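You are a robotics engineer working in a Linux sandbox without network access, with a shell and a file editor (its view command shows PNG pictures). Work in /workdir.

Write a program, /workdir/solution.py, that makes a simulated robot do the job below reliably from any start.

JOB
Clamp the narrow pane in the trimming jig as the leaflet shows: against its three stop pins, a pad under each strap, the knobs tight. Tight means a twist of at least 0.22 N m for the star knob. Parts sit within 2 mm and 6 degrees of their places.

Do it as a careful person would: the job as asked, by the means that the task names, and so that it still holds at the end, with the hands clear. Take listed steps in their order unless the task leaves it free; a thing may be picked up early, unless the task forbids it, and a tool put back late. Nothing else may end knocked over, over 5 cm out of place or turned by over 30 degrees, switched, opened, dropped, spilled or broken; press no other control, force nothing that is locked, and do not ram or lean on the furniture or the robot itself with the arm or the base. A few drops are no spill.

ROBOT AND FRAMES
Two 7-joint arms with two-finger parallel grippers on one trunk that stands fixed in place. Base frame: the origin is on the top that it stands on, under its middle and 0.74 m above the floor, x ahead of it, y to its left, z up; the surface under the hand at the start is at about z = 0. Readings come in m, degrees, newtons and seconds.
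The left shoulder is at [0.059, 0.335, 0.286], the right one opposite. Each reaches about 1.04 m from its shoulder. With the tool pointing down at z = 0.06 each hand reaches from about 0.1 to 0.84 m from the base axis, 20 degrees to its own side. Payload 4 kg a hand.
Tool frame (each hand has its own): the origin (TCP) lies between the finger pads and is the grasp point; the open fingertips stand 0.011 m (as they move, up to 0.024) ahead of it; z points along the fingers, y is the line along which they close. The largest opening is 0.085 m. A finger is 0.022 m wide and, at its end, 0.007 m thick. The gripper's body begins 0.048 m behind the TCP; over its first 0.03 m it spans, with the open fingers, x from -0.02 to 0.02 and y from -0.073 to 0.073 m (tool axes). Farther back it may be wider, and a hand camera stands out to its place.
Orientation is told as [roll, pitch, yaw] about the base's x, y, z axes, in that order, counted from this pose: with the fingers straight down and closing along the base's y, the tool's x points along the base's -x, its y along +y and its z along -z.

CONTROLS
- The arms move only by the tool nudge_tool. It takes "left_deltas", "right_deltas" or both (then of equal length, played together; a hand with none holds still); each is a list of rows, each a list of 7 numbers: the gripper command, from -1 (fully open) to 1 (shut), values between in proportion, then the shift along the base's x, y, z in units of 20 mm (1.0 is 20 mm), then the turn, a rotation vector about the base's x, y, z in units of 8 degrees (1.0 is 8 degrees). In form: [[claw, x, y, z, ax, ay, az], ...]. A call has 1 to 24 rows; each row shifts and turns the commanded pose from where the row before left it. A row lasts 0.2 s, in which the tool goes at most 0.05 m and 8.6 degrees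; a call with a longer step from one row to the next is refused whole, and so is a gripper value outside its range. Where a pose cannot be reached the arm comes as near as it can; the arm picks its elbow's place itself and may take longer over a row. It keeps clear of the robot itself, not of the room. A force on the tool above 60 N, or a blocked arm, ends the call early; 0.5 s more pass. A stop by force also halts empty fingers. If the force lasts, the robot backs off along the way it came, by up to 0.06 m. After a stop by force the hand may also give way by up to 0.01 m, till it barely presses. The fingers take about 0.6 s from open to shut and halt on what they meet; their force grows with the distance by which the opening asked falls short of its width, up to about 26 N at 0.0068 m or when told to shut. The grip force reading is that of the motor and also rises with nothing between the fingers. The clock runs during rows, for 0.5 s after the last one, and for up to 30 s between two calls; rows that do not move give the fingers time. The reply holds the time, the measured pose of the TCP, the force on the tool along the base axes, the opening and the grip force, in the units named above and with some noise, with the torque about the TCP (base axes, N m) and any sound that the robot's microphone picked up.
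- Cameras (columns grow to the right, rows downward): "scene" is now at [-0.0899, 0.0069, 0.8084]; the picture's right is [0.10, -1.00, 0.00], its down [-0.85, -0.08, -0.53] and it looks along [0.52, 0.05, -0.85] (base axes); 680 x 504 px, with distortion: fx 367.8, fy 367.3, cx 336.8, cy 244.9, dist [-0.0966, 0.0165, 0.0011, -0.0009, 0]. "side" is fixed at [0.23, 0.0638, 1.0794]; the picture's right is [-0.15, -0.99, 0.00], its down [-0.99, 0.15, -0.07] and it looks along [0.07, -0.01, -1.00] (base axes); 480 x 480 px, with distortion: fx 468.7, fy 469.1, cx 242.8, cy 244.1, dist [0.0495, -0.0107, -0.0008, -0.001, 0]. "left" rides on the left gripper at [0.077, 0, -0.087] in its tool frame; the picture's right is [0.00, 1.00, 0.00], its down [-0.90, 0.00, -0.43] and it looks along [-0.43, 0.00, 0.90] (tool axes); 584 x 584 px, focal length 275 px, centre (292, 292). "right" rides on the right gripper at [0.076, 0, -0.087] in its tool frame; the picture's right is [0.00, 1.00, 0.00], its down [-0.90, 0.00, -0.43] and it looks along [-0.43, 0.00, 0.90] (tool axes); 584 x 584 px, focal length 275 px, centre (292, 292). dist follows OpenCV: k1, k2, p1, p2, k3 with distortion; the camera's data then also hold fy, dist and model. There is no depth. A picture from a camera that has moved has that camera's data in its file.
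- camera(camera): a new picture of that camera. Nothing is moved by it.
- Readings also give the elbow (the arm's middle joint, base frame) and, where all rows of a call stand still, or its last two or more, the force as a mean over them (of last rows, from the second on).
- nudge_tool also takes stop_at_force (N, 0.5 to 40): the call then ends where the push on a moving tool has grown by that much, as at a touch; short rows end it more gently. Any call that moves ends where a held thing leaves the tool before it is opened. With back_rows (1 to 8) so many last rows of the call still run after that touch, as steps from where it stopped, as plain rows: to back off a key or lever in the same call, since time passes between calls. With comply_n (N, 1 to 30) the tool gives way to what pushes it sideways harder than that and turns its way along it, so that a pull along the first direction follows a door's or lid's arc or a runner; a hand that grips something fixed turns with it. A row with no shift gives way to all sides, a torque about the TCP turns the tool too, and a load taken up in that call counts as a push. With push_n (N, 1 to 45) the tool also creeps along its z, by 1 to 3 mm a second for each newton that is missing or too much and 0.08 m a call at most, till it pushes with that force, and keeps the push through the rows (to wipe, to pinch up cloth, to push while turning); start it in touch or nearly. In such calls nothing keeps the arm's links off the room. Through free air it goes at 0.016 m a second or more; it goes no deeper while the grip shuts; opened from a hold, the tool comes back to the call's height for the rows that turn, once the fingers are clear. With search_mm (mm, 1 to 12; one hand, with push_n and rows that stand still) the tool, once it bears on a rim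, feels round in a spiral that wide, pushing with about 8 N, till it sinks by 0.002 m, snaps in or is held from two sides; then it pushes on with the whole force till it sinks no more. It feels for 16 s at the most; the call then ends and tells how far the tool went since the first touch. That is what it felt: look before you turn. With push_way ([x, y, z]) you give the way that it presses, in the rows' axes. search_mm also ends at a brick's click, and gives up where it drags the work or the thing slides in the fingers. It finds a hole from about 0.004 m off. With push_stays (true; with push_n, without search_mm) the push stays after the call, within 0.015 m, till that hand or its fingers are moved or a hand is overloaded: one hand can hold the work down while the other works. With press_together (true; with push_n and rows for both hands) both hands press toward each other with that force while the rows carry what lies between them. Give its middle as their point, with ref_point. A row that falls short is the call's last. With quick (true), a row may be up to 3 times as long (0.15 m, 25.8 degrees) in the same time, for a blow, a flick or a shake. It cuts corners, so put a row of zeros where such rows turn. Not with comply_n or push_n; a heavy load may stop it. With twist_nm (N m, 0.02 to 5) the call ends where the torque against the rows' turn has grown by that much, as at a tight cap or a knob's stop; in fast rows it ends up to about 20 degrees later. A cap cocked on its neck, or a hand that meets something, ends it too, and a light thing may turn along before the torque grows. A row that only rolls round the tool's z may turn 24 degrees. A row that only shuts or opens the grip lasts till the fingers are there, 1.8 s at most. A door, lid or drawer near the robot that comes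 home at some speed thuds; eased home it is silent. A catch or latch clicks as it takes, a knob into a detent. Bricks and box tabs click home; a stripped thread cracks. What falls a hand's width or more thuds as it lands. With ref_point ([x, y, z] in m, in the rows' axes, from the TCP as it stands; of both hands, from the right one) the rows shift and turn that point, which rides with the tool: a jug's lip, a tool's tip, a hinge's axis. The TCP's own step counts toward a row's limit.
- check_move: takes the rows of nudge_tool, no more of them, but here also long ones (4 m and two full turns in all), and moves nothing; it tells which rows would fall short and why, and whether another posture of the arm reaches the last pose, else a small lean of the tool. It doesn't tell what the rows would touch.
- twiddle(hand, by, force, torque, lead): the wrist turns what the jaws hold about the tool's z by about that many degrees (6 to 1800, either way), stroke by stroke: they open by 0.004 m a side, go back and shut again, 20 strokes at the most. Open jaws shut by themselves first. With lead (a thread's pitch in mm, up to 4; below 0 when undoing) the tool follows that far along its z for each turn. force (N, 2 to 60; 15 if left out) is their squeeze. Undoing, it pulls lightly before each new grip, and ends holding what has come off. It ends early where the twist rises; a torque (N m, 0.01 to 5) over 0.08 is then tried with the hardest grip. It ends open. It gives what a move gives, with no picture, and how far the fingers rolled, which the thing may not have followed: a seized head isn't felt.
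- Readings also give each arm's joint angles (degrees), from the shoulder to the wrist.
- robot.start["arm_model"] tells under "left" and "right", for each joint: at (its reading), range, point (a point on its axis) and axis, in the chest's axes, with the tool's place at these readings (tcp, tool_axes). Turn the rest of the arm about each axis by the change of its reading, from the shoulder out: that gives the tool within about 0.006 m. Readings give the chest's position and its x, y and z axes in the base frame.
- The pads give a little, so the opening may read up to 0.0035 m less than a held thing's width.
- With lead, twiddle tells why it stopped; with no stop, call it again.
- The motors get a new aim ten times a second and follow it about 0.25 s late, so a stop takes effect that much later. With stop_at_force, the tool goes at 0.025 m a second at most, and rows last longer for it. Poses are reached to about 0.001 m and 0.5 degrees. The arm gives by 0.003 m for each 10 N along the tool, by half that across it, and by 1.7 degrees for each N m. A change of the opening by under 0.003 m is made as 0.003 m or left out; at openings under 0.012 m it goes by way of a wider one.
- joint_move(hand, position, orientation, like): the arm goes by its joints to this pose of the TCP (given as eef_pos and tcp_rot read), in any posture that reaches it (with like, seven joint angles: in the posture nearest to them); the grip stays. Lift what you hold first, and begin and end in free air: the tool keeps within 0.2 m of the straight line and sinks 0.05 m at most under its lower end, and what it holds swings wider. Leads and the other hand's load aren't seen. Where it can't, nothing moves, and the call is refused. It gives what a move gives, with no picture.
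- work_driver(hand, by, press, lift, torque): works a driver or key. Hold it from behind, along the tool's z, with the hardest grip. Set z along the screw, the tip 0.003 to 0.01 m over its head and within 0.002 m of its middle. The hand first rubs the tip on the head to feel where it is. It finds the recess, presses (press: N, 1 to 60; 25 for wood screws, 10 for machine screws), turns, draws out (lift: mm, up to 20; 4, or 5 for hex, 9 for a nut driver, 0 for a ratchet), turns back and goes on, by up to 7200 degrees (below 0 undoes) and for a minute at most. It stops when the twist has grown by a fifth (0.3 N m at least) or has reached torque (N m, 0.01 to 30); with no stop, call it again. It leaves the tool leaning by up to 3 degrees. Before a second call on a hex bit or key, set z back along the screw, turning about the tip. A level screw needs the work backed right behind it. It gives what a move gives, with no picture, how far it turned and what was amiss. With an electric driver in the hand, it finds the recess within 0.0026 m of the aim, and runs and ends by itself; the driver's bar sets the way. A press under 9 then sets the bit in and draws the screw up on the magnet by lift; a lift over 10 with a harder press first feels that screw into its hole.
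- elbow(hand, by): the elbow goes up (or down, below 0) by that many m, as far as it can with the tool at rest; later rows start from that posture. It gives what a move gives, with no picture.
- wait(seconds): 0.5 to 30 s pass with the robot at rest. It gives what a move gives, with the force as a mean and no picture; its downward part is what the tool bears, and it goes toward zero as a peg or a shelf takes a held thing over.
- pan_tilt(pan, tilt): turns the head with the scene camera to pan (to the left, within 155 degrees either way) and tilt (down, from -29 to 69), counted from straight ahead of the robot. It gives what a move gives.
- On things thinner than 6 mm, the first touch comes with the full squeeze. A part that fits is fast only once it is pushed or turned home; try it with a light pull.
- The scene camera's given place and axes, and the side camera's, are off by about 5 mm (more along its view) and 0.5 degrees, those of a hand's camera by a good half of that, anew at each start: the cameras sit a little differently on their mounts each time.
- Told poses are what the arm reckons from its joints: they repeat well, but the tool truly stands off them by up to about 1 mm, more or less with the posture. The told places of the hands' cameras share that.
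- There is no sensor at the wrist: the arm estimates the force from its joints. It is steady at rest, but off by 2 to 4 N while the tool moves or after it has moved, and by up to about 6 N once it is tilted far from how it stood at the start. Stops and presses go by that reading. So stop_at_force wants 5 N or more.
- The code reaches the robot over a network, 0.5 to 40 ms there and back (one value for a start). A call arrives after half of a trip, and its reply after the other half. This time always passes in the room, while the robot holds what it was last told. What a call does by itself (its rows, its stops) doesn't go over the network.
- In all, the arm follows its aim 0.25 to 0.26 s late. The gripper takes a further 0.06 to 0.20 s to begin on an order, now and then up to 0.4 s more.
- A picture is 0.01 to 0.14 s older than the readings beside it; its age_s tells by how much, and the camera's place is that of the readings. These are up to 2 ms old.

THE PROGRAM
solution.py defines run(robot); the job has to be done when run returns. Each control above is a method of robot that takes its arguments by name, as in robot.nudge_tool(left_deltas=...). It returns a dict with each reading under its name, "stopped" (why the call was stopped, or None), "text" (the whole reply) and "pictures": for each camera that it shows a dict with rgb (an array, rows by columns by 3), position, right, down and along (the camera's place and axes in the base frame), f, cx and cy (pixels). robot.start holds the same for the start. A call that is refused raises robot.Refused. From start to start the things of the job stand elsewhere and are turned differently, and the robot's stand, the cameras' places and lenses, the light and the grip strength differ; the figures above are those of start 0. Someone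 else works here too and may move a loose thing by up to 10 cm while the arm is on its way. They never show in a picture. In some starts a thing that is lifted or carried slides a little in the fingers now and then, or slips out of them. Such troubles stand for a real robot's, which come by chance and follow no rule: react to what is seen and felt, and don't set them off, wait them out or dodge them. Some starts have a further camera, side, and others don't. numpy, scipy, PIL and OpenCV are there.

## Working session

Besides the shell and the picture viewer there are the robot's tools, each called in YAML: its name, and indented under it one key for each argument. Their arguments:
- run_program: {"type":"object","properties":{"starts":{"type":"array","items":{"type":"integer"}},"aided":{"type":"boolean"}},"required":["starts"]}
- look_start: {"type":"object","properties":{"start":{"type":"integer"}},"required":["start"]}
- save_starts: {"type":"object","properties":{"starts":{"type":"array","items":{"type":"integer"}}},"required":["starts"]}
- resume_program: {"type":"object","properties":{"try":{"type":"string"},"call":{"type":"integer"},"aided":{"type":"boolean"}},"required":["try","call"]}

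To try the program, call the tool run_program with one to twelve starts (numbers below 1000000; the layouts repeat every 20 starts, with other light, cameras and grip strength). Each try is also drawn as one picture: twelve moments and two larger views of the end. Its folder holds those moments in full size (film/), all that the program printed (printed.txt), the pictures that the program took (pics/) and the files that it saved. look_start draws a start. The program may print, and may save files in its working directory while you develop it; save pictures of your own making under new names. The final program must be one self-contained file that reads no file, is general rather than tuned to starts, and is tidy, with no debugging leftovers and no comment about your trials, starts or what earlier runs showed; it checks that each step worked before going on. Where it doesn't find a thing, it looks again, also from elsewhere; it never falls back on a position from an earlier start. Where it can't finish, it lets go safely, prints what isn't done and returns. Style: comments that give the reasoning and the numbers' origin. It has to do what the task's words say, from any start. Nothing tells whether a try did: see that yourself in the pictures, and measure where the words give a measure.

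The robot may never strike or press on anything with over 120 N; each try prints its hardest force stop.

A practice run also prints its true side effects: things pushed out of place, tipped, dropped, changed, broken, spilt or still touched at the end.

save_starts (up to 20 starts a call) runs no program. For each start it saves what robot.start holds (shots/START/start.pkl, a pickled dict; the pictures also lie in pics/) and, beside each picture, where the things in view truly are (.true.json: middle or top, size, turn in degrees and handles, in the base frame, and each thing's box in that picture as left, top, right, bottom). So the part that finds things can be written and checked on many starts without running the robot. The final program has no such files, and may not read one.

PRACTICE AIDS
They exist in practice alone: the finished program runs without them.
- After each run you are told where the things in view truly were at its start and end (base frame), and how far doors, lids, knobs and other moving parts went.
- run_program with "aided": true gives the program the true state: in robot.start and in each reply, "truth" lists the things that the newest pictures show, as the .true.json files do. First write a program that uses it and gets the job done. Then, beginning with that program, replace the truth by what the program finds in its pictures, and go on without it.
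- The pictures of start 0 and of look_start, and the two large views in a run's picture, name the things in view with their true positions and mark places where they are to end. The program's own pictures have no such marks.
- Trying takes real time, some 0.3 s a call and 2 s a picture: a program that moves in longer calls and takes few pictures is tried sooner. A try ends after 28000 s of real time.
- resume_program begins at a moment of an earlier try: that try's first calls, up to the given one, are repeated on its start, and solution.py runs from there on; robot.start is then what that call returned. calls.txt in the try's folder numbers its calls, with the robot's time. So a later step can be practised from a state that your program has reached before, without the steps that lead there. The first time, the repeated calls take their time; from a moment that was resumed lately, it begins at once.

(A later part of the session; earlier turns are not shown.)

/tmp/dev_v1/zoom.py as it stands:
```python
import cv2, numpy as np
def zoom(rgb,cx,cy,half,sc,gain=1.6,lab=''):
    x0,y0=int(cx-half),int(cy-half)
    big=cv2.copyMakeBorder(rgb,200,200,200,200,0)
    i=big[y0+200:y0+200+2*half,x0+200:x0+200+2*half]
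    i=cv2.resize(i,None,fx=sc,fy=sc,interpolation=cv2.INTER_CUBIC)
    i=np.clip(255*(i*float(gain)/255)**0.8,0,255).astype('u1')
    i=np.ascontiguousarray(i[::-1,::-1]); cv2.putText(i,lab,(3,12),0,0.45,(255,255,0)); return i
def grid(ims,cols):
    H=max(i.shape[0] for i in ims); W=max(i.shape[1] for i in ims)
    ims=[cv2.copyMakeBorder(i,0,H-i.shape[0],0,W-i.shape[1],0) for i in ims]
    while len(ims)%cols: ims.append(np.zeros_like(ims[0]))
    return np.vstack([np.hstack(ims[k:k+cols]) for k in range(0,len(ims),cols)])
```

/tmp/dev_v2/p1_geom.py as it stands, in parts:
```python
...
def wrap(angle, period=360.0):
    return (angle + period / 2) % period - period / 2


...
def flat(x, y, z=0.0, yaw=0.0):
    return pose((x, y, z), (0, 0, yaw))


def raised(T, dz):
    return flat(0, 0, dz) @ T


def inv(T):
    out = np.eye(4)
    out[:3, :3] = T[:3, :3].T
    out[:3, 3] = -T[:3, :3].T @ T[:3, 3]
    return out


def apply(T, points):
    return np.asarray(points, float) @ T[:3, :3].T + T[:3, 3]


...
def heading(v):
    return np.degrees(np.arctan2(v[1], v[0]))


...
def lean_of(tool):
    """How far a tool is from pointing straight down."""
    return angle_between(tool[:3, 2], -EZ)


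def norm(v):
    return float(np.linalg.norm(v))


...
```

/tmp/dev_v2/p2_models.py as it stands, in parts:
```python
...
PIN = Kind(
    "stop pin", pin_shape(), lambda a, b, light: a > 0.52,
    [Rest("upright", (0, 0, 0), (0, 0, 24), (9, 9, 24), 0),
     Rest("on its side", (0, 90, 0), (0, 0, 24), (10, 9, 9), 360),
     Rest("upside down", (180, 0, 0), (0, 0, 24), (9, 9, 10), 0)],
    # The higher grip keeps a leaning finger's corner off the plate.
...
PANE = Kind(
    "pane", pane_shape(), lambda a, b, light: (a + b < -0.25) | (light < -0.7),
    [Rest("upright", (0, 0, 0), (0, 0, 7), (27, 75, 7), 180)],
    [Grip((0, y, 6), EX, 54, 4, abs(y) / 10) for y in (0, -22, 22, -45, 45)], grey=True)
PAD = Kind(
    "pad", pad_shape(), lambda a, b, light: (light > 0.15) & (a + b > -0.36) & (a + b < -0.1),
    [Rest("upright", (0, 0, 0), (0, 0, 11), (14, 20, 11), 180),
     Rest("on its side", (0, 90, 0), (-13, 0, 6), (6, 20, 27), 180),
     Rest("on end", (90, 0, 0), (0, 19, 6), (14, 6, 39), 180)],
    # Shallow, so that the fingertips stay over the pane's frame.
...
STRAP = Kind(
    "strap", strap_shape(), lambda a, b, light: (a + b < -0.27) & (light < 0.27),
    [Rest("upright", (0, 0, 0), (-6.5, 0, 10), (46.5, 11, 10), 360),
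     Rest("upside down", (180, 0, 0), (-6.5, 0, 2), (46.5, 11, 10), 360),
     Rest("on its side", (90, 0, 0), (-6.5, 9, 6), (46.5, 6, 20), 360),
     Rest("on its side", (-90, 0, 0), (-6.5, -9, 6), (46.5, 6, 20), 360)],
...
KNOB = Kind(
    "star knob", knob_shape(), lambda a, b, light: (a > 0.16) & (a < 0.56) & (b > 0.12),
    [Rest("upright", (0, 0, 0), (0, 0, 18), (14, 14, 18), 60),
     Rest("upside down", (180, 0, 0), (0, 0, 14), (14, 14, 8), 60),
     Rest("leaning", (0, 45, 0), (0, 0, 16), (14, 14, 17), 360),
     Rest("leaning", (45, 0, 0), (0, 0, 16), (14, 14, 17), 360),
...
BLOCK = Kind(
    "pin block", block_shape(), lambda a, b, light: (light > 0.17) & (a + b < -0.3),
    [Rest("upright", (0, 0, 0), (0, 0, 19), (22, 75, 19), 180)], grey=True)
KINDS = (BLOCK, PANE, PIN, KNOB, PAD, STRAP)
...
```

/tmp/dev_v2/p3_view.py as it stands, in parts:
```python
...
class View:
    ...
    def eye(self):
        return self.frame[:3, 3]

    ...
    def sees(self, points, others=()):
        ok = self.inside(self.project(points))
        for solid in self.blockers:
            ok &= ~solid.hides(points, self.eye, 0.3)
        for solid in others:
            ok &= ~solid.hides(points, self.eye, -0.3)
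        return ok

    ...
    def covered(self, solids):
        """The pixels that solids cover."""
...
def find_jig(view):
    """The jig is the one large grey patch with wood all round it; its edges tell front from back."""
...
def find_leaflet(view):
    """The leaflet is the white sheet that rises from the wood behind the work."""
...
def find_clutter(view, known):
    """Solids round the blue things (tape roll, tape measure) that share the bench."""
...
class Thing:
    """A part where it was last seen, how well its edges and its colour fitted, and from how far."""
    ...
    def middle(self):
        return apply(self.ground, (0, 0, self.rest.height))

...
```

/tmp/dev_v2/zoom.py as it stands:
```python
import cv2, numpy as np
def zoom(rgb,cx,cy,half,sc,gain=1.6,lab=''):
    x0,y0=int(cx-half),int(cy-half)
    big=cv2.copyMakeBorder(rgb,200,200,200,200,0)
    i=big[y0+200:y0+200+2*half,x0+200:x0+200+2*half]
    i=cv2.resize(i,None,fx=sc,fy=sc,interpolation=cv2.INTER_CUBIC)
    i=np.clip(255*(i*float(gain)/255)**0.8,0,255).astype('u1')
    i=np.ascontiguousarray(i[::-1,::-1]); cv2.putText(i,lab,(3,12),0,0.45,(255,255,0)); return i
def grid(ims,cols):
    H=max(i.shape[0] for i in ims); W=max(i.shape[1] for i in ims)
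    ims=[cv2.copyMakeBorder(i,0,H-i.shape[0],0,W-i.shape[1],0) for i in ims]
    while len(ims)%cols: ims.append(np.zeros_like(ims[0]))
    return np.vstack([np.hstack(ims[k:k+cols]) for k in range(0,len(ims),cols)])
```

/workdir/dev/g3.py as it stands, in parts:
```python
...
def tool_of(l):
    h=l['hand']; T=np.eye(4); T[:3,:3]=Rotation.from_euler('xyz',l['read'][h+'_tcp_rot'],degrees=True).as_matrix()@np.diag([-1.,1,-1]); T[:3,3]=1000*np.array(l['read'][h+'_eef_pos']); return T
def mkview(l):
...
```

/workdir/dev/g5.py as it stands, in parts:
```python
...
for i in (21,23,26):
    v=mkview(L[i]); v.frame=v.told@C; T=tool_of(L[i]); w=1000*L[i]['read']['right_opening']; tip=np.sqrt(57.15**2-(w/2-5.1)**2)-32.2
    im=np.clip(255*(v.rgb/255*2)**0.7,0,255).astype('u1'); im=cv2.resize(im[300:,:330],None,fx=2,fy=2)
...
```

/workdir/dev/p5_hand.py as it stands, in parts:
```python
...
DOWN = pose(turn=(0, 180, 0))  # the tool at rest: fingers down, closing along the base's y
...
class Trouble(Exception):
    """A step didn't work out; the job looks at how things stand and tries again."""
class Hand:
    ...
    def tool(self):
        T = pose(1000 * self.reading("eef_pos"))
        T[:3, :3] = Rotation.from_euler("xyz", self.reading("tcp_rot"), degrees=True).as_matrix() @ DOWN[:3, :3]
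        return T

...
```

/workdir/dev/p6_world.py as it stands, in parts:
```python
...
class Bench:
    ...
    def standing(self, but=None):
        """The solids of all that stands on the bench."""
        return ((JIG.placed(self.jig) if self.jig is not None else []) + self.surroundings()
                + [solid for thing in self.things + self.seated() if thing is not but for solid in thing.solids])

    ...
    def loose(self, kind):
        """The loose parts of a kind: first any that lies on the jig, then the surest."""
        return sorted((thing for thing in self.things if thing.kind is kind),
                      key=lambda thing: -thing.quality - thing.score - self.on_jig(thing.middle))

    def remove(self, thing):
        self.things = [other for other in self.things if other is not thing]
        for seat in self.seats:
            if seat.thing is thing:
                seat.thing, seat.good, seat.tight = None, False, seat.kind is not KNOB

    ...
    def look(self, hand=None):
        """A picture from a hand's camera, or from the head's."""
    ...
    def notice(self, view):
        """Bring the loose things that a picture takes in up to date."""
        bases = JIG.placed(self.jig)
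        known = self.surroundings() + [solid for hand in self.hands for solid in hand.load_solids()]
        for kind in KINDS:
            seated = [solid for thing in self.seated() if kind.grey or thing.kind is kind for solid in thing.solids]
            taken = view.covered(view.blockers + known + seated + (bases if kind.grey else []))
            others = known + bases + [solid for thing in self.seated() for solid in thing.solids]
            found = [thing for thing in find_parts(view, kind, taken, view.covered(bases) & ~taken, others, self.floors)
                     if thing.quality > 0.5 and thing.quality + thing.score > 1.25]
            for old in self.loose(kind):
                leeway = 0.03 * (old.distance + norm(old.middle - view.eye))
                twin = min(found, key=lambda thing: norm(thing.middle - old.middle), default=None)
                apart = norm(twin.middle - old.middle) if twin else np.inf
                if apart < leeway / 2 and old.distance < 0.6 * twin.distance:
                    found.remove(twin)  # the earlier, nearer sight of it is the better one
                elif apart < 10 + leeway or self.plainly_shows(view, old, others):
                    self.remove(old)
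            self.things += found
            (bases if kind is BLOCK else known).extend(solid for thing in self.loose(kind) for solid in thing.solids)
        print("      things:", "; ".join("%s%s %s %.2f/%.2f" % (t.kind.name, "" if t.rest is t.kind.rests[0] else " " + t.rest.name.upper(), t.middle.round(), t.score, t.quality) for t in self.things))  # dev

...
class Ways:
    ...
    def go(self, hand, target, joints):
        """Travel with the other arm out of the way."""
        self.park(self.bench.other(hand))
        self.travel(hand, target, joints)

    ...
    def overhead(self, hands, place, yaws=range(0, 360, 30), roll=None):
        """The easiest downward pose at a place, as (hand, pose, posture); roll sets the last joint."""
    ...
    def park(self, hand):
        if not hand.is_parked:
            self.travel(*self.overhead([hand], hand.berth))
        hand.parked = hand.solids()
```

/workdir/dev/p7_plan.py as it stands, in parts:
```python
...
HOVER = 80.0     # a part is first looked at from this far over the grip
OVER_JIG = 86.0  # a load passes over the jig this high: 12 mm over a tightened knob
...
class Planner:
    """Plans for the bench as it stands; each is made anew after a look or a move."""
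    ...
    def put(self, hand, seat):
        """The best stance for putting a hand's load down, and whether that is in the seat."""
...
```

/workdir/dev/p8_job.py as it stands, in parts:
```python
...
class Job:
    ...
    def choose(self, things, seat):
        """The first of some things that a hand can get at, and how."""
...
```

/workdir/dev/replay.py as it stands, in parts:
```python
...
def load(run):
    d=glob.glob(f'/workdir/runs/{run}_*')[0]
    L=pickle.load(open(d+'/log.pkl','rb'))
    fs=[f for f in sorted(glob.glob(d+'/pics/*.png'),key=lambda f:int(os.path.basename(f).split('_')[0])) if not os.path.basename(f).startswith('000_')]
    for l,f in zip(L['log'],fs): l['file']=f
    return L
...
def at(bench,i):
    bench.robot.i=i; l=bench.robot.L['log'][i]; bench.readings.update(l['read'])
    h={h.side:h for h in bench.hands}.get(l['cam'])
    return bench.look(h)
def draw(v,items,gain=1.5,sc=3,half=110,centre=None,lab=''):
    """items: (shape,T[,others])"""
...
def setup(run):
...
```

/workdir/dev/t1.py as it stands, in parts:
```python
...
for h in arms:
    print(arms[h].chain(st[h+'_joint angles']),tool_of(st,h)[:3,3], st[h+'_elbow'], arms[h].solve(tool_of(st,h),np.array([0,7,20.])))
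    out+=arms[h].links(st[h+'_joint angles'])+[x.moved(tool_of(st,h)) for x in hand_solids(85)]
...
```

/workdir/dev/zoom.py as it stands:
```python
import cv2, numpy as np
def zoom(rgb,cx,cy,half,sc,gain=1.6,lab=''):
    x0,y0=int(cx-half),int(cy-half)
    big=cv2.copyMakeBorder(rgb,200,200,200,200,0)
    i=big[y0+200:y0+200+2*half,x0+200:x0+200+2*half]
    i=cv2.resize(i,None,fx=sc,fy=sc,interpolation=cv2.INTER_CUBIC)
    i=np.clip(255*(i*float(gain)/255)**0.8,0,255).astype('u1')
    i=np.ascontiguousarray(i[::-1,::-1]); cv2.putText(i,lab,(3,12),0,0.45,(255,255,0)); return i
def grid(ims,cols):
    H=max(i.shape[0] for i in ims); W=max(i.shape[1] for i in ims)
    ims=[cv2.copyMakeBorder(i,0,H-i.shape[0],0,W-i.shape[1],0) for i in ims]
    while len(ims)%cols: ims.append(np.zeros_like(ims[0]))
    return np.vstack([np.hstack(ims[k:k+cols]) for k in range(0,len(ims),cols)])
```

```bash
cd /workdir; cat > dev/t_detect.py <<'E'
import sys,time,io,contextlib
exec(open('/workdir/dev/replay.py').read())
NAME={'stop pin':PIN,'narrow framed pane':PANE,'plywood pad':PAD,'short clamp strap':STRAP,'star knob':KNOB,'pin block':BLOCK}
def truth(s):
    T={}
    for f in glob.glob(f'/workdir/shots/{s}/pics/*.true.json'):
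        for t in json.load(open(f))['things']: T[(t['name'],tuple(t['centre']))]=t
    return list(T.values())
class Shot:
    class Refused(Exception): pass
    def __init__(s,n): s.start=pickle.load(open(f'/workdir/shots/{n}/start.pkl','rb'))
    def camera(s,camera): return s.start
def compare(b,v,Th):
    out=[]
    for kind in KINDS:
        tt=[t for t in Th if NAME.get(t['name']) is kind]
        for f in b.loose(kind):
            c=apply(f.T,(-6.5,0,0) if kind is STRAP else (0,0,17) if kind is PIN else (0,0,0))[:2]; d=[norm(c-1000*np.array(t['centre'][:2])) for t in tt]; t=tt[int(np.argmin(d))]
            dy=wrap(heading(f.T[:,0])-t['yaw']-{STRAP:90,KNOB:0}.get(kind,90),f.rest.period) if f.rest.period else 0
            out.append('%s%s(%.0f,%.0f|%.2f,%.2f)%s'%('FALSE:' if min(d)>20 else '',kind.name.split()[-1],min(d),dy,f.score,f.quality,'' if f.rest.name=='upright' else f.rest.name.upper()))
        for t in tt:
            p=1000*np.array([t['centre']])
            if v.sees(p)[0] and not any(norm(f.middle[:2]-p[0,:2])<20 for f in b.loose(kind)) and norm((p[0]-v.eye)[:2])<1.2*v.eye[2]: out.append('MISS:'+kind.name)
    return ' '.join(out)
if __name__=='__main__':
  for s in map(int,sys.argv[2:]):
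    job=Job(Shot(s)); b=job.bench; Th=truth(s); v=b.look(); b.jig=find_jig(v); b.leaflet=find_leaflet(v)
    for cam in sys.argv[1].split(','):
        t0=time.time(); b.things=[]; v=b.look({h.side:h for h in b.hands}.get(cam))
        with contextlib.redirect_stdout(io.StringIO()): b.notice(v)
        print(s,cam,'%.1fs'%(time.time()-t0),compare(b,v,Th))
E
(python3 dev/t_detect.py scene,left,right 0 1 2 3 4 5 6 7 8 9 > /tmp/a.txt 2>&1 &  python3 dev/t_detect.py scene,left,right 10 11 12 13 14 15 16 17 18 19 > /tmp/b.txt 2>&1; wait); cat /tmp/a.txt /tmp/b.txt
```

```text
0 scene 6.0s block(5,0|0.77,0.91) pane(6,-0|0.92,0.63) pin(5,0|0.83,0.92) pin(5,0|0.74,0.93) pin(5,0|0.72,0.91) knob(8,6|1.00,0.77) knob(7,1|0.94,0.77) pad(7,-0|1.00,0.91) pad(5,0|1.00,0.86) strap(6,-0|0.93,0.85) strap(6,-0|0.93,0.74) FALSE:strap(456,-72|0.62,0.69)ON ITS SIDE
0 left 2.5s block(4,-0|0.83,0.87) pane(4,-0|0.76,0.86) pin(5,0|0.94,0.92) pin(4,0|0.89,0.92) pin(4,0|0.78,0.82) pad(4,-0|0.91,0.89) strap(5,-0|0.91,0.89) strap(6,-0|0.87,0.88) FALSE:strap(591,165|0.50,0.83)ON ITS SIDE
0 right 2.3s knob(2,-1|1.00,0.81) knob(1,-0|0.88,0.88) pad(1,0|0.96,0.87) strap(1,-0|1.00,0.76) strap(1,-0|0.96,0.78)
1 scene 4.9s block(6,0|0.87,0.90) pane(5,0|0.94,0.77) pin(5,0|0.89,0.92) pin(6,0|0.83,0.90) pin(5,0|0.72,0.89) knob(6,-2|1.00,0.80) knob(6,-2|1.00,0.74) pad(5,1|1.00,0.86) pad(6,-1|0.96,0.80) strap(5,1|0.93,0.84) strap(5,1|0.85,0.80) FALSE:strap(726,-179|0.63,0.64)ON ITS SIDE
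1 left 2.2s block(1,0|0.85,0.93) pin(1,0|0.89,0.94) pin(1,0|0.89,0.79) pin(1,0|0.67,0.93) strap(0,1|0.48,0.84)
1 right 2.0s knob(8,0|0.94,0.90) strap(5,0|1.00,0.81)
2 scene 5.8s block(6,1|0.73,0.89) pane(7,0|0.95,0.75) pin(9,0|0.78,0.94) pin(7,0|0.72,0.94) pin(5,0|0.83,0.81) knob(4,-2|0.94,0.76) knob(7,-1|0.89,0.70) pad(2,1|1.00,0.87) pad(3,-1|1.00,0.81) strap(4,1|0.89,0.89) strap(2,1|0.89,0.86) FALSE:strap(767,-151|0.65,0.67)ON ITS SIDE FALSE:strap(782,33|0.67,0.59)ON ITS SIDE
2 left 4.1s block(7,0|0.85,0.86) pin(8,0|0.89,0.97) pin(6,0|0.89,0.97) pin(7,0|0.89,0.81) strap(5,0|0.71,0.92)
2 right 3.6s knob(0,0|1.00,0.83) knob(1,0|1.00,0.70) strap(1,0|1.00,0.83) strap(2,1|0.80,0.77)
3 scene 5.6s block(5,0|0.74,0.90) pane(2,-1|0.94,0.58) pin(4,0|0.72,0.92) pin(6,0|0.72,0.91) pin(4,0|0.67,0.90) knob(3,0|1.00,0.84) knob(6,-6|0.89,0.73) pad(3,-0|1.00,0.80) pad(2,-0|1.00,0.78) strap(4,-1|0.85,0.88) strap(5,1|0.74,0.77) FALSE:strap(725,-157|0.61,0.69)ON ITS SIDE FALSE:strap(446,-38|0.60,0.67) FALSE:strap(749,25|0.60,0.67)ON ITS SIDE FALSE:strap(772,-175|0.61,0.65)ON ITS SIDE
3 left 3.3s block(2,0|0.93,0.87) pane(3,1|0.98,0.78) pin(2,0|0.89,0.93) pin(2,0|0.89,0.83) pin(3,0|0.83,0.87) knob(1,1|0.94,0.84) pad(2,0|1.00,0.88) pad(2,0|1.00,0.87) strap(1,0|0.93,0.87) strap(1,0|0.87,0.86)
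3 right 4.6s pin(5,0|0.83,0.90) pin(5,0|0.81,0.90) knob(5,1|1.00,0.79) strap(4,-0|1.00,0.84) strap(4,-0|0.96,0.80)
4 scene 6.8s block(4,-0|0.74,0.90) pane(3,-1|0.94,0.58) pin(4,0|0.83,0.90) pin(3,172|0.83,0.83)ON ITS SIDE pin(4,0|0.72,0.90) knob(5,-5|1.00,0.79) knob(6,1|1.00,0.77) pad(5,2|1.00,0.86) pad(5,1|0.95,0.76) strap(4,-0|0.93,0.84) strap(5,-0|0.81,0.72)
4 left 2.8s block(3,-0|0.94,0.73) pane(6,-1|0.98,0.71) pin(2,0|0.89,0.91) pin(2,0|0.89,0.87) pin(4,177|0.89,0.81)ON ITS SIDE pad(7,-0|0.76,0.87) strap(7,-1|0.89,0.82) strap(7,1|0.48,0.79)
4 right 4.4s pin(6,0|0.92,0.94) pin(5,-2|0.88,0.87)ON ITS SIDE knob(2,-0|1.00,0.75) knob(3,1|0.81,0.85) pad(2,-0|1.00,0.78) pad(4,0|0.81,0.96) strap(2,0|0.93,0.85) strap(2,-0|1.00,0.72)
5 scene 5.7s block(7,0|0.78,0.92) pane(6,-1|0.94,0.60) pin(7,0|0.72,0.90) pin(6,0|0.67,0.92) pin(7,0|0.69,0.87) knob(7,-6|0.88,0.79) pad(5,-3|1.00,0.82) pad(6,0|0.85,0.77) strap(6,-0|0.79,0.83) strap(8,1|0.78,0.80) FALSE:strap(758,-146|0.64,0.63)ON ITS SIDE
5 left 3.6s block(3,0|0.94,0.89) pane(4,-0|0.95,0.82) pin(3,0|0.89,0.94) pin(3,0|0.89,0.93) pin(3,0|0.78,0.94) pad(4,-0|0.60,0.91) strap(3,0|0.89,0.87) strap(4,1|0.89,0.87)
5 right 5.7s pin(7,0|0.69,0.86) knob(5,1|1.00,0.75) knob(4,0|1.00,0.72) pad(2,-0|1.00,0.86) pad(2,-1|1.00,0.72) strap(3,-0|0.93,0.78) strap(3,0|0.85,0.82)
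6 scene 5.3s block(15,-0|0.79,0.88) pane(9,0|0.91,0.58) pin(14,0|0.83,0.86) pin(18,0|0.77,0.90) pin(14,0|0.81,0.87) knob(9,1|1.00,0.80) knob(9,1|1.00,0.74) pad(10,-2|1.00,0.85) pad(9,-1|1.00,0.80) strap(9,0|0.85,0.82) strap(11,0|0.87,0.80) FALSE:strap(699,173|0.60,0.66)ON ITS SIDE
6 left 5.7s block(3,-0|0.94,0.96) pin(4,0|0.89,0.96) pin(2,0|0.78,0.96) pin(2,0|0.78,0.95)
6 right 2.4s pin(2,0|0.81,0.93) pin(2,0|0.81,0.93) knob(2,0|0.94,0.84) pad(0,-0|1.00,0.97) pad(1,0|1.00,0.89) strap(1,-0|0.96,0.85) strap(0,-1|0.89,0.76)
7 scene 4.8s block(14,-1|0.67,0.84) pane(13,-0|0.90,0.70) pin(11,0|0.89,0.94) pin(10,0|0.83,0.92) pin(14,0|0.78,0.87) knob(19,1|0.94,0.75) knob(14,2|0.74,0.89) pad(14,-2|0.95,0.79) pad(12,-0|0.63,0.93) strap(15,-0|0.81,0.89) strap(16,-0|0.74,0.93) FALSE:strap(757,172|0.67,0.67)ON ITS SIDE
7 left 4.0s block(3,-0|0.87,0.83) pin(4,0|1.00,0.92) pin(4,0|0.89,0.85) pin(2,0|0.56,0.94) pad(2,-0|0.51,0.85) strap(2,-0|0.85,0.85) FALSE:strap(279,-135|0.59,0.67)
7 right 2.9s MISS:stop pin knob(6,-0|1.00,0.81) pad(6,-0|0.95,0.93) strap(5,-0|1.00,0.84) strap(5,0|0.96,0.83)
8 scene 4.5s block(13,1|0.79,0.96) pane(13,-0|0.98,0.69) pin(13,0|0.89,0.96) pin(13,0|0.89,0.95) pin(13,0|0.83,0.94) pad(16,1|0.98,0.77) FALSE:strap(20,0|0.89,0.87) FALSE:strap(24,1|0.89,0.86) FALSE:strap(768,115|0.67,0.60)ON ITS SIDE FALSE:strap(707,105|0.63,0.63)ON ITS SIDE MISS:strap MISS:strap
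8 left 4.2s block(3,-0|0.94,0.93) pin(3,0|0.89,0.95) pin(3,0|0.89,0.95) pin(3,0|0.89,0.90) strap(5,-0|0.89,0.84) strap(5,-0|0.67,0.71)
8 right 3.2s knob(7,-0|1.00,0.89) knob(5,-1|1.00,0.85) strap(2,-0|1.00,0.83) strap(3,-0|1.00,0.77) FALSE:strap(314,-128|0.54,0.90)ON ITS SIDE
9 scene 6.3s block(9,-0|0.76,0.88) pane(4,-0|0.92,0.62) pin(8,0|0.89,0.95) pin(9,0|0.83,0.91) pin(9,0|0.81,0.92) knob(6,-1|1.00,0.72) knob(7,-0|0.94,0.73) pad(6,-2|1.00,0.83) pad(5,-1|0.95,0.84) strap(5,-0|0.85,0.86) strap(6,-1|0.81,0.88) FALSE:strap(697,42|0.64,0.66)ON ITS SIDE FALSE:strap(747,53|0.63,0.68)ON ITS SIDE
9 left 3.9s block(3,-0|0.96,0.86) pane(5,-0|0.52,0.91) pin(3,0|0.89,0.97) pin(2,0|0.89,0.94) pin(4,0|0.78,0.92) pad(5,-0|0.96,0.90) strap(5,-0|0.89,0.87)
9 right 1.9s knob(2,-0|1.00,0.91) knob(3,0|0.94,0.85) pad(3,-1|1.00,0.91) pad(2,-0|1.00,0.86) strap(1,-0|0.96,0.85) strap(2,-1|0.85,0.85)
10 scene 4.4s block(8,1|0.74,0.90) pane(6,0|1.00,0.63) pin(13,0|0.88,0.92) pin(10,0|0.81,0.93) pin(5,0|0.78,0.92) knob(18,-1|0.94,0.81) knob(20,5|0.89,0.75) pad(9,1|1.00,0.87) pad(12,-1|1.00,0.82) strap(17,1|1.00,0.82) strap(15,1|0.89,0.76) FALSE:strap(760,50|0.63,0.64)ON ITS SIDE
10 left 2.3s block(5,-0|0.83,0.84) pane(4,-1|0.87,0.62) pin(6,0|1.00,0.86) pin(5,0|0.89,0.92) pin(4,0|0.78,0.90) strap(4,0|0.96,0.84) strap(3,0|0.96,0.84)
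10 right 6.3s pin(2,0|0.89,0.90) pin(2,0|0.77,0.94) knob(4,-1|1.00,0.73) knob(4,-2|0.96,0.74) strap(3,0|1.00,0.86) strap(2,0|0.96,0.81)
11 scene 5.1s block(8,0|0.69,0.89) pane(12,0|0.94,0.67) pin(6,0|0.78,0.93) pin(11,0|0.72,0.91) pin(7,0|0.69,0.91) knob(5,-2|0.94,0.76) knob(4,-4|0.94,0.74) pad(4,1|1.00,0.79) pad(4,1|1.00,0.74) strap(4,-0|0.85,0.85) strap(3,0|0.81,0.85) FALSE:strap(680,-8|0.61,0.71)ON ITS SIDE FALSE:strap(734,5|0.63,0.66)ON ITS SIDE
11 left 1.4s block(2,-0|0.85,0.90) pane(2,-1|0.94,0.74) pin(1,0|0.89,0.95) pin(2,0|0.89,0.91) pin(3,0|0.83,0.90) pad(2,-0|1.00,0.90) pad(1,-1|1.00,0.88) strap(2,-1|0.96,0.89) strap(2,-0|0.89,0.89)
11 right 4.2s knob(3,1|1.00,0.68) knob(2,1|0.81,0.84) pad(3,0|1.00,0.92) pad(3,0|1.00,0.79) strap(2,1|0.96,0.72) strap(2,-0|0.89,0.75)
12 scene 3.7s block(10,0|0.63,0.82) pane(13,0|0.92,0.62) pin(13,0|0.72,0.90) pin(11,0|0.72,0.90) pin(10,0|0.67,0.88) knob(4,-0|1.00,0.82) knob(5,-7|0.94,0.78) pad(5,0|1.00,0.86) pad(4,0|1.00,0.77) strap(5,0|0.89,0.89) strap(5,-1|0.85,0.76) FALSE:strap(710,122|0.64,0.69)ON ITS SIDE FALSE:strap(757,131|0.63,0.63)ON ITS SIDE
12 left 3.6s block(6,0|0.64,0.89) pane(6,-0|0.86,0.93) pin(6,0|0.89,0.98) pin(6,0|0.89,0.95) pin(7,0|0.89,0.94) strap(6,0|0.89,0.86) strap(6,0|0.75,0.91) FALSE:strap(745,153|0.66,0.62)ON ITS SIDE
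12 right 1.6s pin(3,0|0.76,0.95) pin(3,0|0.66,0.96) knob(6,-1|1.00,0.88) knob(5,2|1.00,0.85) pad(4,-0|1.00,0.90) pad(5,-0|1.00,0.86) strap(4,-0|1.00,0.88) strap(4,0|0.96,0.85)
13 scene 5.1s block(4,0|0.81,0.94) pane(3,0|0.70,0.71) pin(4,0|0.78,0.91) pin(5,0|0.72,0.92) pin(6,0|0.66,0.91) knob(3,-2|0.96,0.70) pad(2,-1|0.81,0.77) pad(2,-1|0.75,0.82) strap(3,-0|0.84,0.89) strap(1,-0|0.81,0.86) FALSE:strap(598,150|0.67,0.64)ON ITS SIDE FALSE:strap(661,-18|0.67,0.60)ON ITS SIDE
13 left 3.0s block(4,-0|0.85,0.92) pin(4,0|0.78,0.93) pin(5,0|0.78,0.89) pin(4,0|0.67,0.95) strap(6,-0|0.96,0.83) strap(5,0|0.87,0.84)
13 right 3.3s knob(4,0|0.94,0.77) knob(4,-1|0.68,0.81) pad(4,1|1.00,0.97) pad(4,1|0.91,0.93) strap(3,0|0.98,0.83) strap(3,0|0.93,0.82)
14 scene 5.5s FALSE:block(23,0|0.77,0.87) MISS:pin block FALSE:pane(22,0|0.95,0.66) MISS:pane FALSE:pin(25,0|0.83,0.92) FALSE:pin(25,0|0.72,0.93) FALSE:pin(26,0|0.72,0.90) MISS:stop pin MISS:stop pin MISS:stop pin knob(16,-1|0.94,0.77) knob(20,-0|1.00,0.70) pad(16,1|1.00,0.88) pad(17,3|0.95,0.86) FALSE:strap(22,0|0.85,0.81) FALSE:strap(23,-0|0.81,0.79) FALSE:strap(695,-130|0.63,0.68)ON ITS SIDE FALSE:strap(744,-134|0.67,0.61)ON ITS SIDE FALSE:strap(383,167|0.63,0.63) MISS:strap MISS:strap
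14 left 3.5s block(3,-0|0.91,0.86) pane(1,-1|0.99,0.90) pin(4,0|0.89,0.98) pin(4,0|0.89,0.97) pin(5,0|0.89,0.93) pad(5,-0|0.89,0.89) strap(7,-1|0.89,0.89) MISS:strap
14 right 5.3s pin(4,0|0.83,0.86) knob(6,-1|1.00,0.74) knob(7,-1|1.00,0.68) pad(4,1|1.00,0.88) strap(6,-0|1.00,0.71) strap(5,-1|0.93,0.77) FALSE:strap(410,-22|0.70,0.57)
15 scene 3.7s block(7,0|0.81,0.91) pane(9,0|0.97,0.65) pin(7,0|0.89,0.94) pin(6,0|0.89,0.93) pin(8,0|0.78,0.95) knob(2,2|0.96,0.81) knob(4,5|0.94,0.82) pad(3,0|1.00,0.81) pad(4,-1|0.95,0.84) strap(4,2|0.93,0.81) strap(5,0|0.86,0.82) FALSE:strap(696,-138|0.64,0.66)ON ITS SIDE FALSE:strap(658,43|0.65,0.66)ON ITS SIDE
15 left 4.0s block(3,0|0.94,0.87) pin(2,0|1.00,0.91) pin(3,0|0.85,0.96) pin(3,0|0.76,0.96) strap(4,0|0.93,0.89)
15 right 6.4s block(5,0|0.46,0.91) pin(4,0|0.81,0.86) pin(4,0|0.64,0.86) knob(2,-0|1.00,0.75) knob(4,-1|1.00,0.74) pad(4,-1|1.00,0.86) pad(2,1|1.00,0.85) strap(4,-0|0.89,0.80) strap(3,-0|0.89,0.76)
16 scene 6.6s block(8,-0|0.70,0.89) pane(7,0|0.95,0.65) pin(8,0|0.81,0.93) pin(8,0|0.72,0.94) pin(7,0|0.61,0.95) knob(7,-4|1.00,0.80) knob(7,-1|0.94,0.76) pad(6,0|1.00,0.82) pad(6,1|0.95,0.86) strap(5,-0|0.96,0.78) strap(9,5|0.83,0.64) FALSE:strap(751,31|0.67,0.65)ON ITS SIDE FALSE:strap(714,38|0.64,0.68)ON ITS SIDE FALSE:strap(684,-153|0.61,0.70)ON ITS SIDE
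16 left 4.4s block(3,-0|0.83,0.90) pin(5,0|0.89,0.97) pin(3,0|0.89,0.97) pin(3,0|0.89,0.93) pad(5,0|0.89,0.93) strap(5,-0|0.96,0.92) strap(4,-0|0.77,0.77) FALSE:strap(330,107|0.73,0.60)UPSIDE DOWN
16 right 5.1s pin(3,0|0.83,0.88) pin(3,0|0.47,0.87) knob(3,-0|0.96,0.86) knob(2,-0|0.75,0.74) strap(2,-1|1.00,0.81) strap(1,-1|0.77,0.92) FALSE:strap(478,144|0.62,0.82)ON ITS SIDE
17 scene 5.1s block(7,0|0.74,0.90) pane(5,-0|0.89,0.67) pin(9,0|0.72,0.90) pin(6,0|0.67,0.94) pin(8,0|0.61,0.89) knob(7,-1|1.00,0.79) knob(6,-0|0.94,0.80) pad(6,-1|0.95,0.81) pad(6,-0|0.95,0.78) strap(7,-0|0.91,0.83) strap(8,-1|0.85,0.85) FALSE:strap(671,85|0.67,0.59)ON ITS SIDE
17 left 2.0s block(1,-0|0.85,0.94) pin(2,0|0.89,0.94) pin(1,0|0.89,0.94) pin(1,0|0.78,0.90) strap(3,-0|0.96,0.91) strap(3,-1|0.89,0.85)
17 right 6.4s block(5,0|0.49,0.94) pane(3,-0|0.67,0.89) pin(5,0|0.89,0.85) pin(4,0|0.66,0.88) pin(12,-96|0.48,0.79)ON ITS SIDE knob(1,-0|0.94,0.78) knob(1,0|1.00,0.68) pad(1,-0|1.00,0.89) pad(3,1|1.00,0.81) strap(3,0|0.89,0.89) strap(2,1|0.96,0.77)
18 scene 5.8s block(4,-1|0.74,0.85) pane(4,-0|0.98,0.69) pin(4,0|0.83,0.93) pin(3,0|0.77,0.93) pin(4,0|0.78,0.90) knob(1,4|1.00,0.81) knob(1,-3|1.00,0.76) pad(1,-0|1.00,0.78) pad(1,-1|1.00,0.78) strap(1,0|0.93,0.86) strap(2,-1|0.85,0.78) FALSE:strap(773,-127|0.64,0.68)ON ITS SIDE FALSE:strap(727,-140|0.63,0.65)ON ITS SIDE
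18 left 4.1s block(3,-0|0.66,0.86) pane(4,-0|0.63,0.82) pin(4,0|0.89,0.95) pin(3,0|0.78,0.96) pin(3,0|0.89,0.79)
18 right 2.5s pin(5,0|0.70,0.97) knob(3,-0|0.94,0.86) strap(2,-0|0.96,0.83) strap(3,1|0.93,0.78)
19 scene 3.5s block(3,-0|0.72,0.92) pane(3,0|0.90,0.68) pin(3,0|0.67,0.94) pin(4,0|0.67,0.92) pin(3,0|0.67,0.90) pad(2,0|0.95,0.89) pad(3,-0|0.93,0.75) strap(2,-0|0.78,0.80) FALSE:strap(814,7|0.67,0.61)ON ITS SIDE
19 left 5.4s block(2,-0|0.87,0.80) pin(2,0|0.89,0.95) pin(2,0|0.78,0.80) pin(1,0|0.78,0.63)
19 right 3.8s pin(3,0|0.81,0.78) knob(2,-1|1.00,0.67) pad(1,0|1.00,0.91) pad(1,0|0.56,0.85) strap(1,-0|1.00,0.84) strap(2,0|0.96,0.77)
```

```bash
cd /workdir; cat > dev/t_false.py <<'E'
exec(open('/workdir/dev/t_detect.py').read().split("if __name__")[0])
ims=[]
for s,cam in [(0,'scene'),(0,'left'),(3,'scene'),(7,'left'),(8,'right'),(12,'left'),(14,'scene'),(14,'right'),(16,'left'),(16,'right'),(13,'scene')]:
    job=Job(Shot(s)); b=job.bench; Th=truth(s); v=b.look(); b.jig=find_jig(v); b.leaflet=find_leaflet(v); b.clutter=find_clutter(v,b.standing())
    v=b.look({h.side:h for h in b.hands}.get(cam))
    with contextlib.redirect_stdout(io.StringIO()): b.notice(v)
    for f in b.loose(STRAP):
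        if min(norm(f.middle[:2]-1000*np.array(t['centre'][:2])) for t in Th if t['name']=='short clamp strap')>40:
            print(s,cam,f.middle.round(),(f.middle-b.jig[:3,3]).round(),f.score,f.quality); ims.append(draw(v,[(STRAP.shape,f.T)],sc=2,half=70,lab=f'{s} {cam}'))
while len(ims)%5: ims.append(ims[0]*0)
cv2.imwrite('/tmp/f.png',np.vstack([np.hstack(ims[i:i+5]) for i in range(0,len(ims),5)]))
E
python3 dev/t_false.py
```

```text
0 left [647. 461.  20.] [294. 367.  -5.] 0.5046295411884785 0.8304403982683608
7 left [442.  70.  10.] [97. 69. -3.] 0.5916666761040688 0.6683392219486715
16 left [219. 149.  10.] [-133.  143.  -12.] 0.7305554986000061 0.5999697977058505
```

View /tmp/f.png

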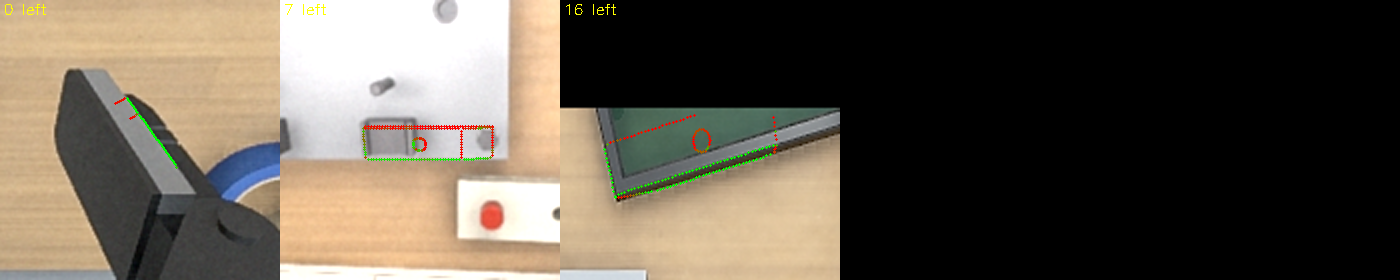

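```bash
cd /workdir; python3 - <<'E'
p='/workdir/dev/p6_world.py'; s=open(p).read()
s=s.replace('''            taken = view.covered(view.blockers + known + seated + (bases if kind.grey else []))
''','''            taken = view.covered(view.blockers + known + seated + (bases if kind.grey else []))
            taken = cv2.dilate(taken.astype(np.uint8), np.ones((3 + 2 * kind.grey,) * 2, np.uint8)) > 0
''')
s=s.replace("thing.quality + thing.score > 1.25]","thing.quality + thing.score > 1.3]")
open(p,'w').write(s)
E
cat > dev/t_rep.py <<'E'
import time
exec(open('/workdir/dev/replay.py').read())
L,job,b=setup('006')
b.jig=flat(354.7,-1.2,20,0)
v=at(b,0); b.leaflet=find_leaflet(v); b.clutter=find_clutter(v,b.standing()); b.notice(v)
for i in (9,16,18,19,26,33,40,47,49,50,57,64):
    t0=time.time(); print(i,L['log'][i]['cam']); b.notice(at(b,i)); print('   %.1fs'%(time.time()-t0), [(round(heading(t.T[:,0])),t.rest.name) for t in b.loose(STRAP)])
E
cat > dev/t_plan.py <<'E'
exec(open('/workdir/dev/t_detect.py').read().split("if __name__")[0])
def world(s):
    job=Job(Shot(s)); b=job.bench; Th=truth(s); v=b.look(); J=find_jig(v)
    b.jig=flat(305 if J[0,3]<330 else 355,round(J[1,3]/50)*50,20)
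    for t in Th:
        x,y,z=1000*np.array(t['centre'])
        if t['name']=='leaflet': b.leaflet=flat(x,y,0,t['yaw']+90)@flat(-96.5,0)
        k=NAME.get(t['name'])
        if k is PIN:
            if z<12: b.things.append(Thing(k,k.rests[1],flat(x,y,0,t['yaw']+90+180)@flat(7,0)@k.rests[1].T,1,100))
            else: b.things.append(Thing(k,k.rests[0],flat(x,y,z-17),1,100))
        elif k: b.things.append(Thing(k,k.rests[0],flat(x,y,0,t['yaw']+(0 if k is KNOB else 90))@flat(6.5*(k is STRAP),0),1,100))
    b.clutter=find_clutter(v,b.standing())
    def hop(h):
        def f(T,j):
            b.readings[h.side+'_eef_pos']=T[:3,3]/1000; b.readings[h.side+'_tcp_rot']=Rotation.from_matrix(T[:3,:3]@DOWN[:3,:3].T).as_euler('xyz',degrees=True); b.readings[h.side+'_joint angles']=j; h.aim=T; job.hops+=1
        return f
    job.hops=0
    for h in b.hands: h.hop=hop(h)
    for h in sorted(b.hands,key=lambda h:norm(h.tool[:3,3]-h.berth)): job.ways.park(h)
    return job,b
def simulate(job,seat,out):
    b=job.bench
    for _ in range(4):
        thing,st=job.choose(b.loose(seat.kind),seat); h=st.hand
        job.ways.go(h,raised(st.tool,HOVER),st.joints)
        b.remove(thing); h.load,h.grasp,h.width=thing,inv(st.tool)@thing.T,st.width; b.readings[h.side+'_opening']=st.width/1000
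        h.hop(raised(st.tool,59),st.joints)
        p,seated=Planner(job.ways,thing).put(h,seat); goal=p.tool@h.grasp
        job.ways.go(h,raised(p.tool,OVER_JIG-goal[2,3] if seated else 59),p.joints); h.load=None; b.readings[h.side+'_opening']=.085
        h.hop(raised(p.tool,100-min(p.tool[2,3]-15,40)),p.joints)
        out.append('%s:%s%d/%d(%.0f,%.0f)%s'%(seat.kind.name.split()[-1],h.side[0].upper(),lean_of(st.tool),lean_of(p.tool),st.cost,p.cost,'' if seated else '>STAGE%s'%goal[:2,3].round()))
        if seated:
            seat.thing=Thing(seat.kind,seat.kind.rests[0],raised(goal,-seat.drop),1,0); break
        k=seat.kind; up=goal[2,2]
        rest=k.rests[0] if up>0.4 else k.rests[1] if k is PIN else k.rests[4] if k is KNOB else k.rests[0]
        if rest is k.rests[0]: T=flat(*goal[:2,3],0,heading(goal[:,0]))
        else: T=flat(*apply(goal,(0,0,20))[:2],0,heading(goal[:,2]))@rest.T
        b.things.append(Thing(k,rest,T,1.2,100))
    else: raise Trouble('endless staging')
    if seat.kind is KNOB:
        job.ways.go(*job.ways.overhead(b.hands,apply(b.jig@seat.pose,(0,0,67)),roll=72)); seat.thing.T=raised(seat.thing.T,-9.5)
if __name__=='__main__':
  for s in map(int,sys.argv[1:]):
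    t0=time.time(); job,b=world(s); out=[]
    for h in b.hands[::-1]:
        try: job.ways.go(*job.ways.overhead([h],apply(b.jig,(0,0,135)),roll=135))
        except Trouble as e: out.append('CAL!! %s'%e)
    for seat in b.seats:
        try: simulate(job,seat,out)
        except Trouble as e:
            out.append('!!%s'%e)
            for h in b.hands: h.load=None
    print(s,b.jig[:2,3],'%.0fs'%(time.time()-t0),job.hops,' '.join(out),flush=True)
E
(python3 dev/t_rep.py > /tmp/a.txt 2>&1 & timeout 550 python3 dev/t_plan.py 0 1 2 3 4 5 > /tmp/b.txt 2>&1; wait); cat /tmp/a.txt /tmp/b.txt
```

```text
      things: pin block [408. 274.  19.] 0.74/0.90; pane [268. 248.   7.] 0.94/0.54; stop pin [335. 312.  24.] 0.72/0.92; stop pin [511. 128.  24.] 0.61/0.91; stop pin [585. 194.  24.] 0.61/0.92; star knob [ 458. -338.   18.] 1.00/0.72; star knob [ 182. -322.   18.] 1.00/0.82; pad [ 212. -186.   11.] 1.00/0.78; pad [205. -41.  11.] 0.95/0.79; strap [ 325. -274.   10.] 0.85/0.89; strap [ 441. -191.   10.] 0.74/0.79
9 right
      things: stop pin [511. 128.  24.] 0.61/0.91; stop pin [585. 194.  24.] 0.61/0.92; star knob [ 458. -338.   18.] 1.00/0.72; star knob [ 182. -322.   18.] 1.00/0.82; pad [ 212. -186.   11.] 1.00/0.78; pad [205. -41.  11.] 0.95/0.79; strap [ 325. -274.   10.] 0.85/0.89; strap [ 441. -191.   10.] 0.74/0.79; pin block [404. 269.  19.] 0.84/0.77; pane [266. 245.   7.] 1.00/0.74; stop pin [333. 309.  24.] 0.89/0.92
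   5.7s [(50, 'upright'), (-169, 'upright')]
16 left
      things: star knob [ 458. -338.   18.] 1.00/0.72; star knob [ 182. -322.   18.] 1.00/0.82; pad [ 212. -186.   11.] 1.00/0.78; pad [205. -41.  11.] 0.95/0.79; strap [ 325. -274.   10.] 0.85/0.89; strap [ 441. -191.   10.] 0.74/0.79; pin block [404. 269.  19.] 0.84/0.77; pane [266. 245.   7.] 1.00/0.74; stop pin [333. 309.  24.] 0.89/0.92; stop pin [581. 190.  24.] 0.89/0.96; stop pin [508. 123.  24.] 0.67/0.95
   0.8s [(50, 'upright'), (-169, 'upright')]
18 left
      things: star knob [ 458. -338.   18.] 1.00/0.72; star knob [ 182. -322.   18.] 1.00/0.82; pad [ 212. -186.   11.] 1.00/0.78; pad [205. -41.  11.] 0.95/0.79; strap [ 325. -274.   10.] 0.85/0.89; strap [ 441. -191.   10.] 0.74/0.79; pin block [404. 269.  19.] 0.84/0.77; pane [266. 245.   7.] 1.00/0.74; stop pin [333. 309.  24.] 0.89/0.92; stop pin ON ITS SIDE [607. 158.   9.] 0.89/0.82; stop pin [508. 123.  24.] 0.71/0.95
   1.8s [(50, 'upright'), (-169, 'upright')]
19 left
      things: star knob [ 458. -338.   18.] 1.00/0.72; star knob [ 182. -322.   18.] 1.00/0.82; pad [ 212. -186.   11.] 1.00/0.78; pad [205. -41.  11.] 0.95/0.79; strap [ 325. -274.   10.] 0.85/0.89; strap [ 441. -191.   10.] 0.74/0.79; pane [266. 245.   7.] 1.00/0.74; stop pin [333. 309.  24.] 0.89/0.92; pin block [404. 268.  19.] 0.58/0.95; stop pin ON ITS SIDE [354.  82.  29.] 1.00/0.83; stop pin [508. 124.  24.] 0.89/0.95; stop pin ON ITS SIDE [607. 158.   9.] 0.78/0.72
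   3.2s [(50, 'upright'), (-169, 'upright')]
26 right
      things: star knob [ 458. -338.   18.] 1.00/0.72; star knob [ 182. -322.   18.] 1.00/0.82; pad [ 212. -186.   11.] 1.00/0.78; pad [205. -41.  11.] 0.95/0.79; strap [ 325. -274.   10.] 0.85/0.89; strap [ 441. -191.   10.] 0.74/0.79; stop pin ON ITS SIDE [354.  82.  29.] 1.00/0.83; stop pin [508. 124.  24.] 0.89/0.95; stop pin ON ITS SIDE [607. 158.   9.] 0.78/0.72; pin block [404. 269.  19.] 0.71/0.85; pane [266. 245.   7.] 0.95/0.87
   5.1s [(50, 'upright'), (-169, 'upright')]
33 left
      things: star knob [ 458. -338.   18.] 1.00/0.72; star knob [ 182. -322.   18.] 1.00/0.82; pad [ 212. -186.   11.] 1.00/0.78; strap [ 325. -274.   10.] 0.85/0.89; strap [ 441. -191.   10.] 0.74/0.79; stop pin ON ITS SIDE [354.  82.  29.] 1.00/0.83; stop pin [508. 124.  24.] 0.89/0.95; stop pin ON ITS SIDE [607. 158.   9.] 0.78/0.72; pin block [404. 269.  19.] 0.71/0.85; pane [266. 245.   7.] 0.95/0.87; pad [202. -43.  11.] 0.95/0.89
   0.6s [(50, 'upright'), (-169, 'upright')]
40 left
      things: star knob [ 458. -338.   18.] 1.00/0.72; strap [ 441. -191.   10.] 0.74/0.79; stop pin ON ITS SIDE [354.  82.  29.] 1.00/0.83; stop pin [508. 124.  24.] 0.89/0.95; stop pin ON ITS SIDE [607. 158.   9.] 0.78/0.72; pin block [404. 269.  19.] 0.71/0.85; pane [266. 245.   7.] 0.95/0.87; pad [202. -43.  11.] 0.95/0.89; star knob [ 179. -322.   18.] 0.88/0.85; pad [ 209. -187.   11.] 1.00/0.90; strap [ 321. -274.   10.] 0.93/0.85
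   2.2s [(50, 'upright'), (-169, 'upright')]
47 left
      things: stop pin ON ITS SIDE [354.  82.  29.] 1.00/0.83; stop pin [508. 124.  24.] 0.89/0.95; stop pin ON ITS SIDE [607. 158.   9.] 0.78/0.72; pin block [404. 269.  19.] 0.71/0.85; pane [266. 245.   7.] 0.95/0.87; pad [202. -43.  11.] 0.95/0.89; star knob [ 452. -336.   18.] 0.94/0.88; star knob [ 179. -322.   18.] 0.84/0.86; strap [ 321. -274.   10.] 0.96/0.80; strap [ 435. -192.   10.] 0.85/0.87
   3.1s [(50, 'upright'), (-169, 'upright')]
49 left
      things: stop pin ON ITS SIDE [354.  82.  29.] 1.00/0.83; stop pin [508. 124.  24.] 0.89/0.95; stop pin ON ITS SIDE [607. 158.   9.] 0.78/0.72; pin block [404. 269.  19.] 0.71/0.85; pane [266. 245.   7.] 0.95/0.87; pad [202. -43.  11.] 0.95/0.89; star knob [ 452. -336.   18.] 0.94/0.88; strap [ 321. -274.   10.] 0.96/0.80; strap [ 435. -192.   10.] 0.85/0.87; star knob [ 177. -322.   18.] 0.71/0.82
   0.4s [(50, 'upright'), (-169, 'upright')]
50 left
      things: stop pin ON ITS SIDE [354.  82.  29.] 1.00/0.83; stop pin [508. 124.  24.] 0.89/0.95; stop pin ON ITS SIDE [607. 158.   9.] 0.78/0.72; pin block [404. 269.  19.] 0.71/0.85; pane [266. 245.   7.] 0.95/0.87; pad [202. -43.  11.] 0.95/0.89; star knob [ 177. -322.   18.] 0.71/0.82; star knob [ 452. -337.   18.] 1.00/0.91; pad [352. -45.  31.] 0.59/0.75; strap [ 436. -196.   10.] 0.85/0.87; strap [ 321. -274.   10.] 0.77/0.80
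   2.3s [(-169, 'upright'), (50, 'upright')]
57 left
      things: stop pin ON ITS SIDE [354.  82.  29.] 1.00/0.83; stop pin [508. 124.  24.] 0.89/0.95; stop pin ON ITS SIDE [607. 158.   9.] 0.78/0.72; pin block [404. 269.  19.] 0.71/0.85; pane [266. 245.   7.] 0.95/0.87; pad [202. -43.  11.] 0.95/0.89; pad [352. -45.  31.] 0.59/0.75; strap [ 436. -196.   10.] 0.85/0.87; star knob [ 452. -336.   18.] 0.94/0.89; star knob [ 179. -322.   18.] 0.80/0.83; strap [ 321. -274.   10.] 0.96/0.81
   5.3s [(50, 'upright'), (-169, 'upright')]
64 right
      things: stop pin ON ITS SIDE [354.  82.  29.] 1.00/0.83; stop pin [508. 124.  24.] 0.89/0.95; stop pin ON ITS SIDE [607. 158.   9.] 0.78/0.72; pin block [404. 269.  19.] 0.71/0.85; pane [266. 245.   7.] 0.95/0.87; pad [202. -43.  11.] 0.95/0.89; pad [352. -45.  31.] 0.59/0.75; star knob [ 179. -322.   18.] 0.80/0.83; strap [ 321. -274.   10.] 0.96/0.81; star knob [ 451. -337.   18.] 1.00/0.85
   0.7s [(50, 'upright')]
0 [355. 100.] 12s 101 pin:L0/0(2,1) pin:L0/0(0,1) pin:L0/0(1,1) pane:R0/0(1,0) pad:R14/14(1,3) pad:L0/0(0,1) strap:L0/0(0,0) strap:L0/0(0,0) knob:L0/0(0,1) knob:L0/0(0,0)
1 [305.  50.] 14s 111 pin:R0/0(0,1) pin:R0/0(1,1) pin:R0/0(1,1) pane:R0/0(0,1) pad:R14/14(4,4)>STAGE[150.  10.] pad:R14/14(4,4)>STAGE[150.  10.] pad:R14/14(4,4)>STAGE[150.  10.] pad:R14/14(4,4)>STAGE[150.  10.] !!endless staging pad:R14/14(4,3) strap:R0/0(1,0) strap:L0/0(0,1) knob:L14/14(4,2) knob:L14/14(1,2)
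2 [355.   0.] 6s 112 pin:L0/0(2,1) pin:L0/0(0,1) pin:L0/0(1,1) pane:R0/0(2,1) pad:R14/14(2,3) pad:L0/0(0,1) strap:L0/0(0,1) strap:L0/0(0,0) knob:R0/0(2,1) knob:R0/0(0,0)
3 [355.   0.] 6s 107 pin:L0/0(2,1) pin:L0/0(0,1) pin:L0/0(0,0) pane:R0/0(0,1) pad:R14/14(1,3) pad:L0/0(0,1) strap:L0/0(0,1) strap:L0/0(0,0) knob:L14/14(3,2) knob:R0/0(0,0)
4 [355.   0.] 5s 103 pin:L0/0(0,1) pin:L0/0(0,1) pin:L44/45(6,7) pane:R0/0(0,1) pad:R14/14(2,3) pad:L0/0(0,1) strap:L0/0(0,0) strap:L0/0(0,0) knob:L0/0(0,0) knob:L0/0(0,0)
5 [ 355. -150.] 4s 96 pin:L0/0(1,1) pin:L0/0(1,1) pin:L0/0(0,1) pane:L0/0(1,1) pad:R29/29(3,6) pad:R0/0(0,2) strap:R0/0(0,1) strap:R0/0(0,0) knob:R0/0(2,0) knob:R0/0(0,0)
```

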